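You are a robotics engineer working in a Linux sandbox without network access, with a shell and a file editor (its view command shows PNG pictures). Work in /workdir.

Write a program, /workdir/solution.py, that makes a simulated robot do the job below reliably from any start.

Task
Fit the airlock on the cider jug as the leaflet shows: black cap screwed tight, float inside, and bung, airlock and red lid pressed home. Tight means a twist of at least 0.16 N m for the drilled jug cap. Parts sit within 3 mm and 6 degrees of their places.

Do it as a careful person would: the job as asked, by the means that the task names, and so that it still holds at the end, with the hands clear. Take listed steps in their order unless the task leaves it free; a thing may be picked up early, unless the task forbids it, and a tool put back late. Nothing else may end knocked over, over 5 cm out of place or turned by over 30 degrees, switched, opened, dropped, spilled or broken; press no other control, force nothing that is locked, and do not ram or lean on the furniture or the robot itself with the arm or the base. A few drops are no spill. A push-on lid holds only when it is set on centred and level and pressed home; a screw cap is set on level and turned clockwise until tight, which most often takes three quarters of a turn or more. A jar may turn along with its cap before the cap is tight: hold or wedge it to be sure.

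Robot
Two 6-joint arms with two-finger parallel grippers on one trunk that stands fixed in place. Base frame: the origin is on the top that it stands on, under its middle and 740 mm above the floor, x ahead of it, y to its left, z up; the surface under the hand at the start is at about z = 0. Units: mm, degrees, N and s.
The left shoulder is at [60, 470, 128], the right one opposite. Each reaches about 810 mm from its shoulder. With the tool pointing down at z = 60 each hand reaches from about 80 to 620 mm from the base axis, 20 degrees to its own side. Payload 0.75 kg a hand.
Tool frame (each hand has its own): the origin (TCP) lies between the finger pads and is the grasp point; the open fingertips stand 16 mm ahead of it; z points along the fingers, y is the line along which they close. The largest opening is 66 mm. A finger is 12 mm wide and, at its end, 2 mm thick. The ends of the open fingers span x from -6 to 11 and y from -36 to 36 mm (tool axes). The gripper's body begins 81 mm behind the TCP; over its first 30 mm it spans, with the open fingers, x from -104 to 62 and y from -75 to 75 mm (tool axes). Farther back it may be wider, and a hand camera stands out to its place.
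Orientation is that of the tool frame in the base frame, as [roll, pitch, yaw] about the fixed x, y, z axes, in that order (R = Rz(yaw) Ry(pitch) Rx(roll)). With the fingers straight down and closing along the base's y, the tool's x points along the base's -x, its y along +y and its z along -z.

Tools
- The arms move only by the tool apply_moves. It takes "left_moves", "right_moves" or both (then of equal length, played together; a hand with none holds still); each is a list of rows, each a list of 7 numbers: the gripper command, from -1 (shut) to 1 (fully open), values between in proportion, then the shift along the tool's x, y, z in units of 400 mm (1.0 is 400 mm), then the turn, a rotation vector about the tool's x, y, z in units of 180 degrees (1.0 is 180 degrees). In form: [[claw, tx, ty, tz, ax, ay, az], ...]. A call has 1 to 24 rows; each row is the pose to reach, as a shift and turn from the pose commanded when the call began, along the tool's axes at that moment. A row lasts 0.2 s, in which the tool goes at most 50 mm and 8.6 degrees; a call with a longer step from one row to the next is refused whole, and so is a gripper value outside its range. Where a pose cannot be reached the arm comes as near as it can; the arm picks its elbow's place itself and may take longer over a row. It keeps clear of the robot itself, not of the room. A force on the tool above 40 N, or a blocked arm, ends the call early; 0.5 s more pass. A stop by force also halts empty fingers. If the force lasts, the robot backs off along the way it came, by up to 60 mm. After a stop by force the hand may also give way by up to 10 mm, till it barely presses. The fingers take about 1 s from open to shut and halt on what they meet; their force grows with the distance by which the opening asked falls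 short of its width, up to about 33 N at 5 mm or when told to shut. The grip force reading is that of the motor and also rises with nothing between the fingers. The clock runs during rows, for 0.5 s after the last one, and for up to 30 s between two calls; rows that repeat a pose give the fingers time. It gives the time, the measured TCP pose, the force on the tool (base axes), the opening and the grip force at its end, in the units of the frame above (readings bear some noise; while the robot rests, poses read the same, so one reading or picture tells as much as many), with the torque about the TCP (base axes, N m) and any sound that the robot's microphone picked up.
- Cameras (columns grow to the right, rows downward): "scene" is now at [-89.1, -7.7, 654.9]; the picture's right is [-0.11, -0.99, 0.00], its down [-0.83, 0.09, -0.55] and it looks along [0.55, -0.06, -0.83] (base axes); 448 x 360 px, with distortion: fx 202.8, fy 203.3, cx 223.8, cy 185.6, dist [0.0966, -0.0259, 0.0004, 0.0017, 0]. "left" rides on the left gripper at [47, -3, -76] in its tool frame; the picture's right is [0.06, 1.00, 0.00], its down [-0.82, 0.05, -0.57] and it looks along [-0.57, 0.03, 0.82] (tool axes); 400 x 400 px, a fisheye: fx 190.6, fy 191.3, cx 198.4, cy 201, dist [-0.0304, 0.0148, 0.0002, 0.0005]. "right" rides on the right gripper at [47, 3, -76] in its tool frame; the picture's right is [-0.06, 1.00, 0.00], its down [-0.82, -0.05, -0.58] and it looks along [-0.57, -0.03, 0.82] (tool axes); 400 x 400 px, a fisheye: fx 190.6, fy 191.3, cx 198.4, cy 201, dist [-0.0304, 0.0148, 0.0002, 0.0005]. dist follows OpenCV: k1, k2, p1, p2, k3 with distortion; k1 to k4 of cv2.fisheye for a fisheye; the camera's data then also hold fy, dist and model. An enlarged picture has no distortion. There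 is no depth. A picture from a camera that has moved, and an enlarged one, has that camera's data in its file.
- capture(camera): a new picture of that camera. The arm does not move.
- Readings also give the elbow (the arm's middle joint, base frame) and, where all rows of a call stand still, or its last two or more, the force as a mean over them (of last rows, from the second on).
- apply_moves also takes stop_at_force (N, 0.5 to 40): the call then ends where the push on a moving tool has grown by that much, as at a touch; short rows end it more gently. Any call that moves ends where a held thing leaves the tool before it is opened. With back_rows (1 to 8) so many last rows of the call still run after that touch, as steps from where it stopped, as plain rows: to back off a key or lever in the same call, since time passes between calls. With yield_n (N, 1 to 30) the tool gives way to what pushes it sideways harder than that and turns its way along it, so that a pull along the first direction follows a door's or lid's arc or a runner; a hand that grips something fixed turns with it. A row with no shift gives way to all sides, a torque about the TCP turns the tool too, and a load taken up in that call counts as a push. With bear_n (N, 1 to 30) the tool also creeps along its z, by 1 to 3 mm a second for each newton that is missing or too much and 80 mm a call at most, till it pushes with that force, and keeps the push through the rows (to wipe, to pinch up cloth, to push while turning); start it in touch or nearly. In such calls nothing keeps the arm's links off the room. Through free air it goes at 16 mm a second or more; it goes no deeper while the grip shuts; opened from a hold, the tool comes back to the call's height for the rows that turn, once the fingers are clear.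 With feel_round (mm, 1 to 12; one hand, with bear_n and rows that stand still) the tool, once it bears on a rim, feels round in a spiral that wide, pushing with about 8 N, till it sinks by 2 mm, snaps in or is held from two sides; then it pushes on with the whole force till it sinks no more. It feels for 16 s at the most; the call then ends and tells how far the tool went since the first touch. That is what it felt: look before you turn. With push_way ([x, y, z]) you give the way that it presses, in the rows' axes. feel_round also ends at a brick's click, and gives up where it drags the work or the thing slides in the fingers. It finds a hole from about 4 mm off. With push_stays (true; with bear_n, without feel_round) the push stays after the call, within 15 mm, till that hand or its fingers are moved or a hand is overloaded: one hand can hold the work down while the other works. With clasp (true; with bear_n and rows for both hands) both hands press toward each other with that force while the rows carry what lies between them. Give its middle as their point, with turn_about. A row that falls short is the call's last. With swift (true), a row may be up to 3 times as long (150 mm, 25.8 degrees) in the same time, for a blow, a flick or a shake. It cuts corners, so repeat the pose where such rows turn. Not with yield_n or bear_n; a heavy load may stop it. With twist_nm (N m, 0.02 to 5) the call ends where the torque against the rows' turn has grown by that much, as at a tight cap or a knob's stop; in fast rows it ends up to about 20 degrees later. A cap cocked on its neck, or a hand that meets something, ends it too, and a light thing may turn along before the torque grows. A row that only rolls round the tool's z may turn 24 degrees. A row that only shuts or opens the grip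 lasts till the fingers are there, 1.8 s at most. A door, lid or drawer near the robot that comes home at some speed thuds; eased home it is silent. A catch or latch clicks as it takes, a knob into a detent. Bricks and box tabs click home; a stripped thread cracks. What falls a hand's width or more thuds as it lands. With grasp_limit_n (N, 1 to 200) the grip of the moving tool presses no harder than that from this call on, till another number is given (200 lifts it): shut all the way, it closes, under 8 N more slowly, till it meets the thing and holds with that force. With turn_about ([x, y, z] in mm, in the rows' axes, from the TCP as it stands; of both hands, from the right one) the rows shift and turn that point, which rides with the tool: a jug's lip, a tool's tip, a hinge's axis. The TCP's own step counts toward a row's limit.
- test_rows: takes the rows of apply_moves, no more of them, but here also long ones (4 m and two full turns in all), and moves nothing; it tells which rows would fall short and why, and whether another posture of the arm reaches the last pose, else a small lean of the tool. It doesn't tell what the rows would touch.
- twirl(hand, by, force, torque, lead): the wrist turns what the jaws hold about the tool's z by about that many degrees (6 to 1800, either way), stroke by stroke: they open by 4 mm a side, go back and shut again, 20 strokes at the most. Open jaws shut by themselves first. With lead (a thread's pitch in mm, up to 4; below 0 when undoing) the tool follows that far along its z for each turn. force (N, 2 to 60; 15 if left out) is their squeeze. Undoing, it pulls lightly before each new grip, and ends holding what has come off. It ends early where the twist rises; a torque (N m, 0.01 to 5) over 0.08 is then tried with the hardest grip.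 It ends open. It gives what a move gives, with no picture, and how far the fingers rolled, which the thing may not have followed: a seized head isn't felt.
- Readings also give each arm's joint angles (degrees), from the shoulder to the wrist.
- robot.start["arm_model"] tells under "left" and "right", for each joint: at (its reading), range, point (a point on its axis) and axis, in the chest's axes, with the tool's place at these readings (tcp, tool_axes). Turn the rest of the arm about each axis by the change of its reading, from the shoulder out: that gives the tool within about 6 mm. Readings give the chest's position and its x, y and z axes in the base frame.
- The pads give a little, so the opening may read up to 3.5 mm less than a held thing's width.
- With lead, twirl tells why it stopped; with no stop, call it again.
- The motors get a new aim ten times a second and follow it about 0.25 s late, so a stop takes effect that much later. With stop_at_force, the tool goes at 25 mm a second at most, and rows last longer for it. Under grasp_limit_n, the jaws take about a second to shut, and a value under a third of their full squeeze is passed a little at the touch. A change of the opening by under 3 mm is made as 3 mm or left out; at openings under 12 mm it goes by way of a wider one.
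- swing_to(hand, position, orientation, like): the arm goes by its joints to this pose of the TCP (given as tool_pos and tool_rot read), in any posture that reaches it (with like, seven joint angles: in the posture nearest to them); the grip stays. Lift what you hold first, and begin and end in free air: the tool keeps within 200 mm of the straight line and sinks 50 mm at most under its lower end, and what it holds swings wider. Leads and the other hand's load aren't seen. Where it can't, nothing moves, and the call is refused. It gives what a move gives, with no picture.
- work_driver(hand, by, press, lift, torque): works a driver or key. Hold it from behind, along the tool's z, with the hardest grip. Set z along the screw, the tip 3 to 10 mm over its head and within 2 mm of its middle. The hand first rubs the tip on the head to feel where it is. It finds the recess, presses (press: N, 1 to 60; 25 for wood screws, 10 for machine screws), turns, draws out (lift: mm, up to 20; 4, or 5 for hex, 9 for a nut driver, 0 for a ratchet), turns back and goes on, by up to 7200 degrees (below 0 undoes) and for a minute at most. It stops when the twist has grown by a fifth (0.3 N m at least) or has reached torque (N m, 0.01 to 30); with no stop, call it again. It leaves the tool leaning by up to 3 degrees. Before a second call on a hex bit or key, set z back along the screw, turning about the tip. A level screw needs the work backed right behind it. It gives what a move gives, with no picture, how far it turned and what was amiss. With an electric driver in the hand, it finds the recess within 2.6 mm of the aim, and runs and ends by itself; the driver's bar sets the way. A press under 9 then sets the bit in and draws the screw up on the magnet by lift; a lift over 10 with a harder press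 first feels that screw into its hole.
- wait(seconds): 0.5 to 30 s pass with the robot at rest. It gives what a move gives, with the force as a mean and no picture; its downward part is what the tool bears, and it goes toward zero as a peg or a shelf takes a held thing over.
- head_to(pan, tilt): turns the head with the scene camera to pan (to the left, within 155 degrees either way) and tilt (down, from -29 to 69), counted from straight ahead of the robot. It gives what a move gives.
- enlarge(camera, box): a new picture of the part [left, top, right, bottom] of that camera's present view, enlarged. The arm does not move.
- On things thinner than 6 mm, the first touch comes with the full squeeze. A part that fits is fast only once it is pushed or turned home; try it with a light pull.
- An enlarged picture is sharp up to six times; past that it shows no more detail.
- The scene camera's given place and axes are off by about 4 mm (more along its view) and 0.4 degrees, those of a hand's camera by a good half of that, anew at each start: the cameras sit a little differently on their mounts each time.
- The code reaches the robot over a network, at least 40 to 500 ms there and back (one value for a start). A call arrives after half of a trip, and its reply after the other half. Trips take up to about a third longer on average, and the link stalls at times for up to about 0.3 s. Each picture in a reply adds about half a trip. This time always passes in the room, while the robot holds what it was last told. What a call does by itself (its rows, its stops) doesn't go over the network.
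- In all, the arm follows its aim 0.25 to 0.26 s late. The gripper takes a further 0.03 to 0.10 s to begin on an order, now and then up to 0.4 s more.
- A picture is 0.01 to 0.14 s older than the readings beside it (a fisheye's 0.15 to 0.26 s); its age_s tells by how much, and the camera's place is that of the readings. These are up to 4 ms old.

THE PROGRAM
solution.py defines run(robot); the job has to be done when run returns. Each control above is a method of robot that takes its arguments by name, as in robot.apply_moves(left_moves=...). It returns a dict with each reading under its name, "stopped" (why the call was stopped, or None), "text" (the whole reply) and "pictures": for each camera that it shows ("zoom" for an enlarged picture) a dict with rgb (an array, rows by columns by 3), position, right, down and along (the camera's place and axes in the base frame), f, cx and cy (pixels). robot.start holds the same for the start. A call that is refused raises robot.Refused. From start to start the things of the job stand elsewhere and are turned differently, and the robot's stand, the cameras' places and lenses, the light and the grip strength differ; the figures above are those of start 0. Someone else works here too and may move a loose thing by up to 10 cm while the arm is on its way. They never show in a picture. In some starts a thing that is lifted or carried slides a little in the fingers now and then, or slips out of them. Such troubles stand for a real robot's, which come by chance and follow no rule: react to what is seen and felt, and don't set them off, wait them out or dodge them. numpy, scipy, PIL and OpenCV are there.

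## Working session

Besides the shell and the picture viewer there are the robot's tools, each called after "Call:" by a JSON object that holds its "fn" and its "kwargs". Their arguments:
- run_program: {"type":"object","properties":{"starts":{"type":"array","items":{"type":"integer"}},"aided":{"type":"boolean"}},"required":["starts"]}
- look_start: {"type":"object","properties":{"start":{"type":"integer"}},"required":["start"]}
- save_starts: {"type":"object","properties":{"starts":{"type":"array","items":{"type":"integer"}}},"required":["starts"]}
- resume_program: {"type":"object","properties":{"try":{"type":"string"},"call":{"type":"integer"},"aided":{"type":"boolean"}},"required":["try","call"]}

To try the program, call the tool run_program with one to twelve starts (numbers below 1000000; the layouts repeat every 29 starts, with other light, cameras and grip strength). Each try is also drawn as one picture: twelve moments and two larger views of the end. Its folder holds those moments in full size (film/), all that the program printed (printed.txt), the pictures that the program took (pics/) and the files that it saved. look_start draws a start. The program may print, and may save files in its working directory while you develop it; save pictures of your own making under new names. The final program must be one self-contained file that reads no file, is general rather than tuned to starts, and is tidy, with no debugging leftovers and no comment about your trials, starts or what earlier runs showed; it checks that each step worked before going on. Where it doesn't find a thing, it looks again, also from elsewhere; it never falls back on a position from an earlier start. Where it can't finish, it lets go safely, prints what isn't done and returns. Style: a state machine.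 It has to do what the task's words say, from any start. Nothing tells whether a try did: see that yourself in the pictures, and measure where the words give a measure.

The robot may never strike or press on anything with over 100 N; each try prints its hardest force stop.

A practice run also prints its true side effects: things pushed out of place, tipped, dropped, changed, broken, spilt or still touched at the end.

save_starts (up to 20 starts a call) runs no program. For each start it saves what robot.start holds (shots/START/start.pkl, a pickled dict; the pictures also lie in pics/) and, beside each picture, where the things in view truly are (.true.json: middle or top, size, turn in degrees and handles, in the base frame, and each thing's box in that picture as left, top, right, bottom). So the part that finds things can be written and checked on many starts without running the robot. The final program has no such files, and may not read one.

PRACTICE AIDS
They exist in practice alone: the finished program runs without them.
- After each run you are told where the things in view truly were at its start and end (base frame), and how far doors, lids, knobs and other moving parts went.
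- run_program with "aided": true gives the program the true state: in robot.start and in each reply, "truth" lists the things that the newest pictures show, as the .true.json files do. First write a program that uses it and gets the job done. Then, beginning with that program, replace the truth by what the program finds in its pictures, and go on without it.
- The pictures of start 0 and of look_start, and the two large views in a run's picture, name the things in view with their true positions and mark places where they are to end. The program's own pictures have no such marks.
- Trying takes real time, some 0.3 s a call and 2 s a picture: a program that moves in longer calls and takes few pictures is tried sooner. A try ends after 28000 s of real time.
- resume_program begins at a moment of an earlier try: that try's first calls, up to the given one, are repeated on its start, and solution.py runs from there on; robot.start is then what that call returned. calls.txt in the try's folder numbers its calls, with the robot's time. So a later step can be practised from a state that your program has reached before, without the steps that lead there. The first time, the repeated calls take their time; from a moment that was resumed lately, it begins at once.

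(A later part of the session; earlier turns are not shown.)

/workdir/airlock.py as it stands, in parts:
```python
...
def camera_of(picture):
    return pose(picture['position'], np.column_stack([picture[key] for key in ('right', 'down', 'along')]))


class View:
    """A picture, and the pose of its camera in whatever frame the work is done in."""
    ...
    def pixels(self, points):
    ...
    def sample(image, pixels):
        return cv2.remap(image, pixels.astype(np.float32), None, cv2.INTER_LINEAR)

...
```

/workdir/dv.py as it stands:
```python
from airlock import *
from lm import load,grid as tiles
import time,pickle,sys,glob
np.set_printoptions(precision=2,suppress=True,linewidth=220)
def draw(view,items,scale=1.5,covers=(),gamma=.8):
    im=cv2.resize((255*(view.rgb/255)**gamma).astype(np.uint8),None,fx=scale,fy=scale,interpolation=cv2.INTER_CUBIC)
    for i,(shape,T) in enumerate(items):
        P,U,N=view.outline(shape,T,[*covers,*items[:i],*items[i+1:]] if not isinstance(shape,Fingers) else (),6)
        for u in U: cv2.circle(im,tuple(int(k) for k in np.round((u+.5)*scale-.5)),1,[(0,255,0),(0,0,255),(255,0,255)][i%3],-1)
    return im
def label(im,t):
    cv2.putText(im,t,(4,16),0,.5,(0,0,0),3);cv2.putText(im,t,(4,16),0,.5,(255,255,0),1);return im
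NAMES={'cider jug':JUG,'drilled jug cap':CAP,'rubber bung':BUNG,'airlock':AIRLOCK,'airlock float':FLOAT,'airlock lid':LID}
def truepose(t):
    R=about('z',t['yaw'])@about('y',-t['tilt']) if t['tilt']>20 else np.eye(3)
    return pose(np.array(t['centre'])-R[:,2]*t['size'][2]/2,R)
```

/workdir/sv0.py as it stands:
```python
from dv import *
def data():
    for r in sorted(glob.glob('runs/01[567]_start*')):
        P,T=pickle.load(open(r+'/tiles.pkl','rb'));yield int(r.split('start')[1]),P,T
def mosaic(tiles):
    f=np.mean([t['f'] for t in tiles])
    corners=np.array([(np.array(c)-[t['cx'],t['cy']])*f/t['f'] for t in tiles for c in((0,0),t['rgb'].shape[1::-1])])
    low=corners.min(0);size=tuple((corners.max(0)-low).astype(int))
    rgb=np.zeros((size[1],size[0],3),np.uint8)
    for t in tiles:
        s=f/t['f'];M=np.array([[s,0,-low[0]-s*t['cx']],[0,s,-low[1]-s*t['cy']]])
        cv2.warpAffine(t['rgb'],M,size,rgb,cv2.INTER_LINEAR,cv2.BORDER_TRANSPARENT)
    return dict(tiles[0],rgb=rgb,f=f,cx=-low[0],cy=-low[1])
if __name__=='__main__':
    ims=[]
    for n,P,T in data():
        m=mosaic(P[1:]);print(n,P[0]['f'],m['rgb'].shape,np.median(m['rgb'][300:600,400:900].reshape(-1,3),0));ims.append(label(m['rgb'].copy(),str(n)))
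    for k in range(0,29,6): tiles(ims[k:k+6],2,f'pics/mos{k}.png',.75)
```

View /workdir/pics/mos0.png

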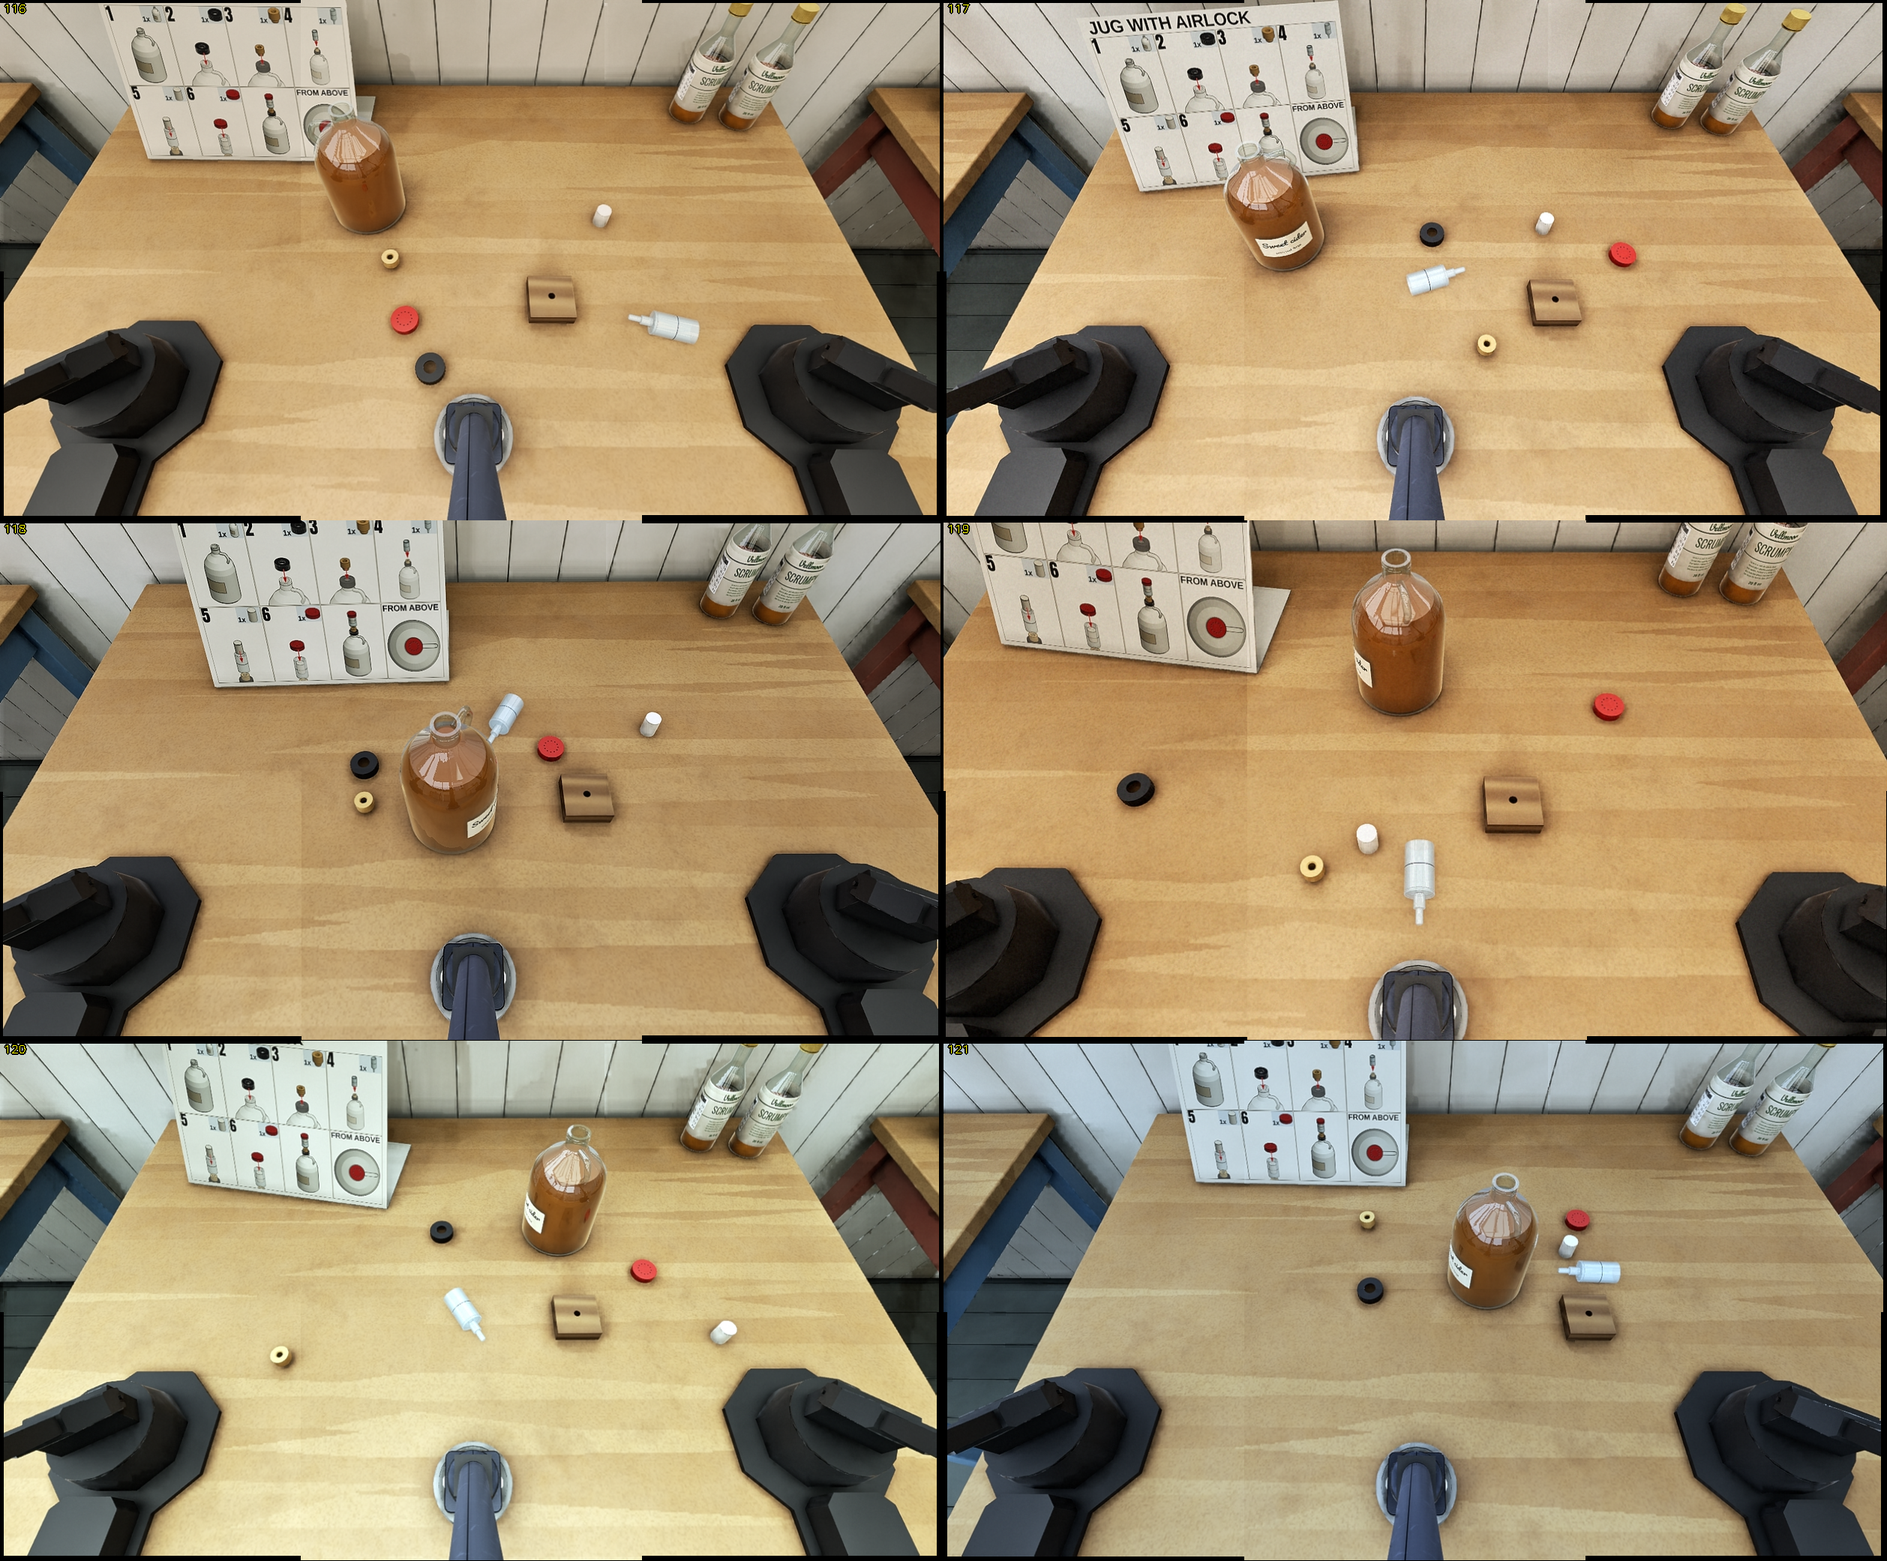

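```bash
cd /workdir && cat > sv1.py <<'E'
from sv0 import *
ims=[]
for n,P,T in data():
    m=mosaic(P[1:]);v=View(m,camera_of(m))
    X,Y=np.arange(760,-100,-2.),np.arange(700,-700,-2.)
    pts=np.stack(np.meshgrid(X,Y,[0.],indexing='ij'),-1)[:,:,0]
    im=v.sample(m['rgb'],v.pixels(pts))
    ims.append(label(im,str(n)))
tiles(ims[6:18],3,'pics/r1.png',.9);tiles(ims[18:],3,'pics/r2.png',.9)
E
python3 sv1.py
```

```text
(no output)
```

View /workdir/pics/r1.png

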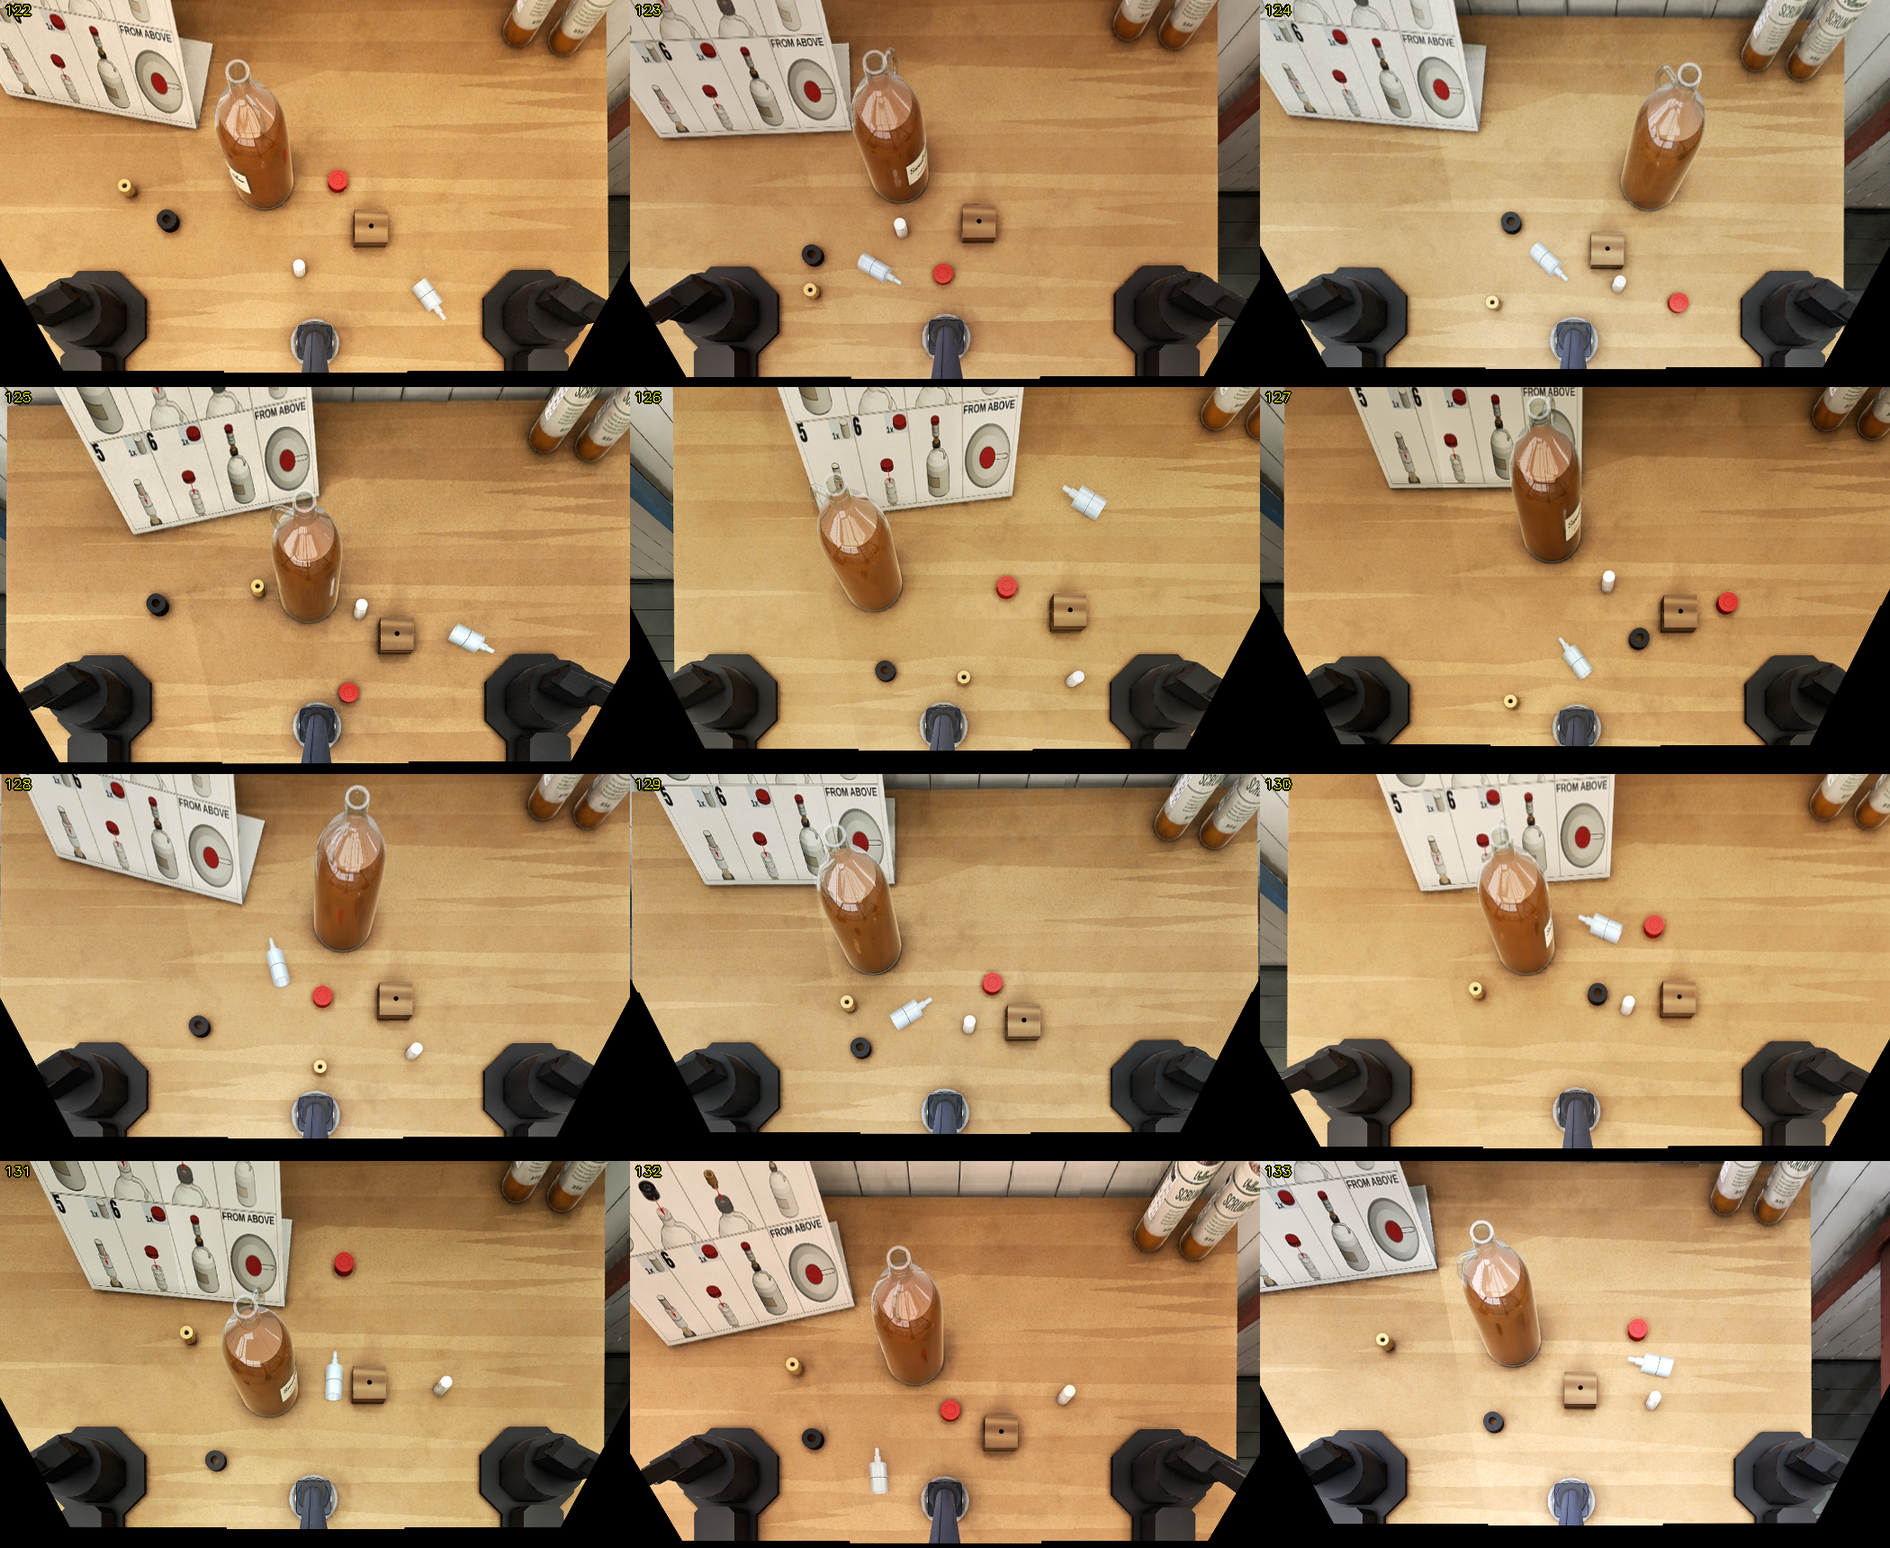

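View /workdir/pics/r2.png

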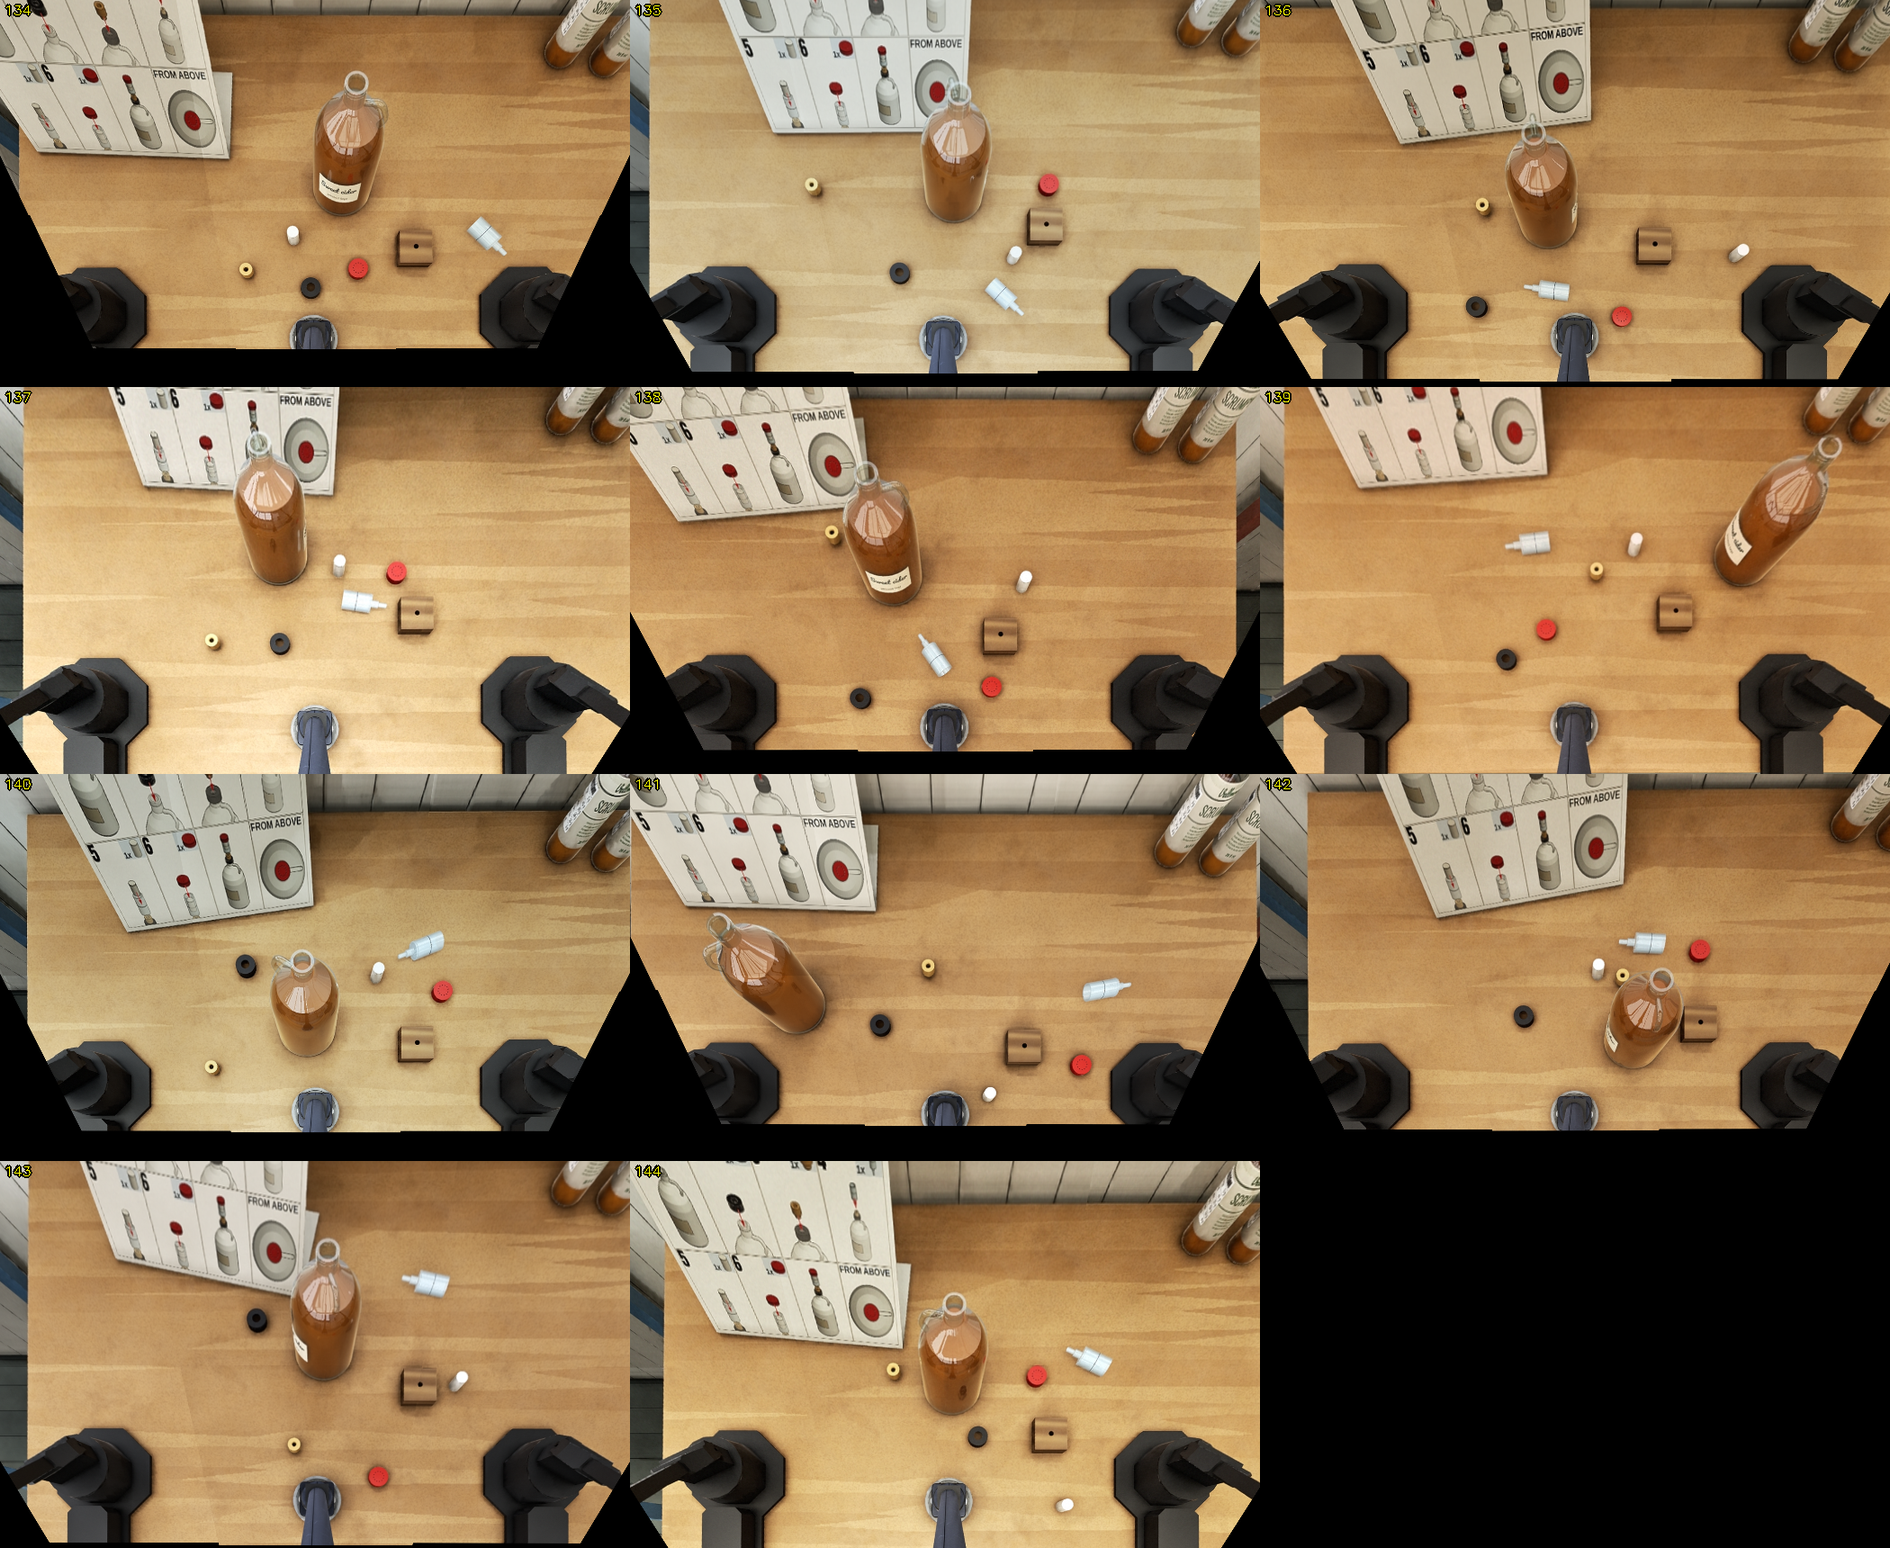

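```bash
cd /workdir && cat > sv2.py <<'E'
from sv0 import *
import collections
S=collections.defaultdict(list)
for n,P,T in data():
    m=mosaic(P[1:]);v=View(m,camera_of(m))
    X,Y=np.arange(500,0,-4.),np.arange(400,-400,-4.)
    pts=np.stack(np.meshgrid(X,Y,[0.],indexing='ij'),-1)[:,:,0]
    im=v.sample(m['rgb'],v.pixels(pts)).astype(float)
    table=np.median(im.reshape(-1,3),0)
    def feat(p):
        c=v.sample(m['rgb'],v.pixels(np.array(p,float)[None]))[0].astype(float)
        rel=np.log((c+10)/(table+10));return np.median(np.c_[rel.mean(1),rel[:,2]-rel[:,0],rel[:,0]-rel[:,1]],0)
    def ring(c,r,z): a=np.arange(12)*np.pi/6;return np.c_[c[0]+r*np.cos(a),c[1]+r*np.sin(a),z+0*a]
    for k,t in T.items():
        c=t['centre']
        if k=='cider jug':
            e=v.eye[:2]-c[:2];e=e/norm(e)*63;S[k].append(feat(ring(c[:2]+e,15,100)))
        if k=='drilled jug cap': S[k].append(feat(ring(c,15,16)))
        if k=='airlock lid': S[k].append(feat(ring(c,10,13)))
        if k=='airlock float': S[k].append(feat(ring(c,4,25)))
        if k=='airlock': S[k].append(feat(ring(c,5,18)))
        if k=='rubber bung': S[k].append(feat(ring(c,9,26)))
        if k=='airlock block': S[k].append(feat(ring(c,20,26)))
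        if k=='leaflet': S[k].append(feat(ring(np.array(c)-[50,0,0],30,100)))
    rel=np.log((im+10)/(table+10)).reshape(-1,3);F=np.c_[rel.mean(1),rel[:,2]-rel[:,0],rel[:,0]-rel[:,1]]
    S['wood15'].append(np.percentile(F,15,0));S['wood80'].append(np.percentile(F,80,0))
for k,a in S.items(): print(f'{k:18s}',np.min(a,0),np.median(a,0),np.max(a,0))
E
python3 sv2.py
```

```text
cider jug          [-1.01 -0.94 -0.1 ] [-0.87 -0.81  0.36] [-0.01  0.28  0.39]
airlock float      [ 0.25  0.39 -0.26] [ 0.42  0.55 -0.19] [ 0.55  0.73 -0.08]
drilled jug cap    [-1.03  0.16 -0.24] [-0.94  0.56 -0.18] [-0.72  0.68 -0.03]
rubber bung        [-0.24 -0.14 -0.15] [ 0.24  0.11 -0.09] [0.36 0.23 0.06]
airlock            [ 0.28  0.45 -0.3 ] [ 0.4   0.66 -0.26] [ 0.51  0.74 -0.14]
airlock lid        [-0.5  -0.71  0.77] [-0.38 -0.57  0.87] [-0.32 -0.51  0.98]
airlock block      [-0.16 -0.04 -0.  ] [-0.09 -0.01  0.01] [-0.01  0.03  0.04]
wood15             [-0.22 -0.1  -0.11] [-0.17 -0.07 -0.04] [-0.12 -0.05 -0.02]
wood80             [0.05 0.05 0.02] [0.07 0.06 0.03] [0.1  0.12 0.05]
leaflet            [ 0.24  0.45 -0.21] [ 0.28  0.51 -0.19] [ 0.39  0.54 -0.15]
```

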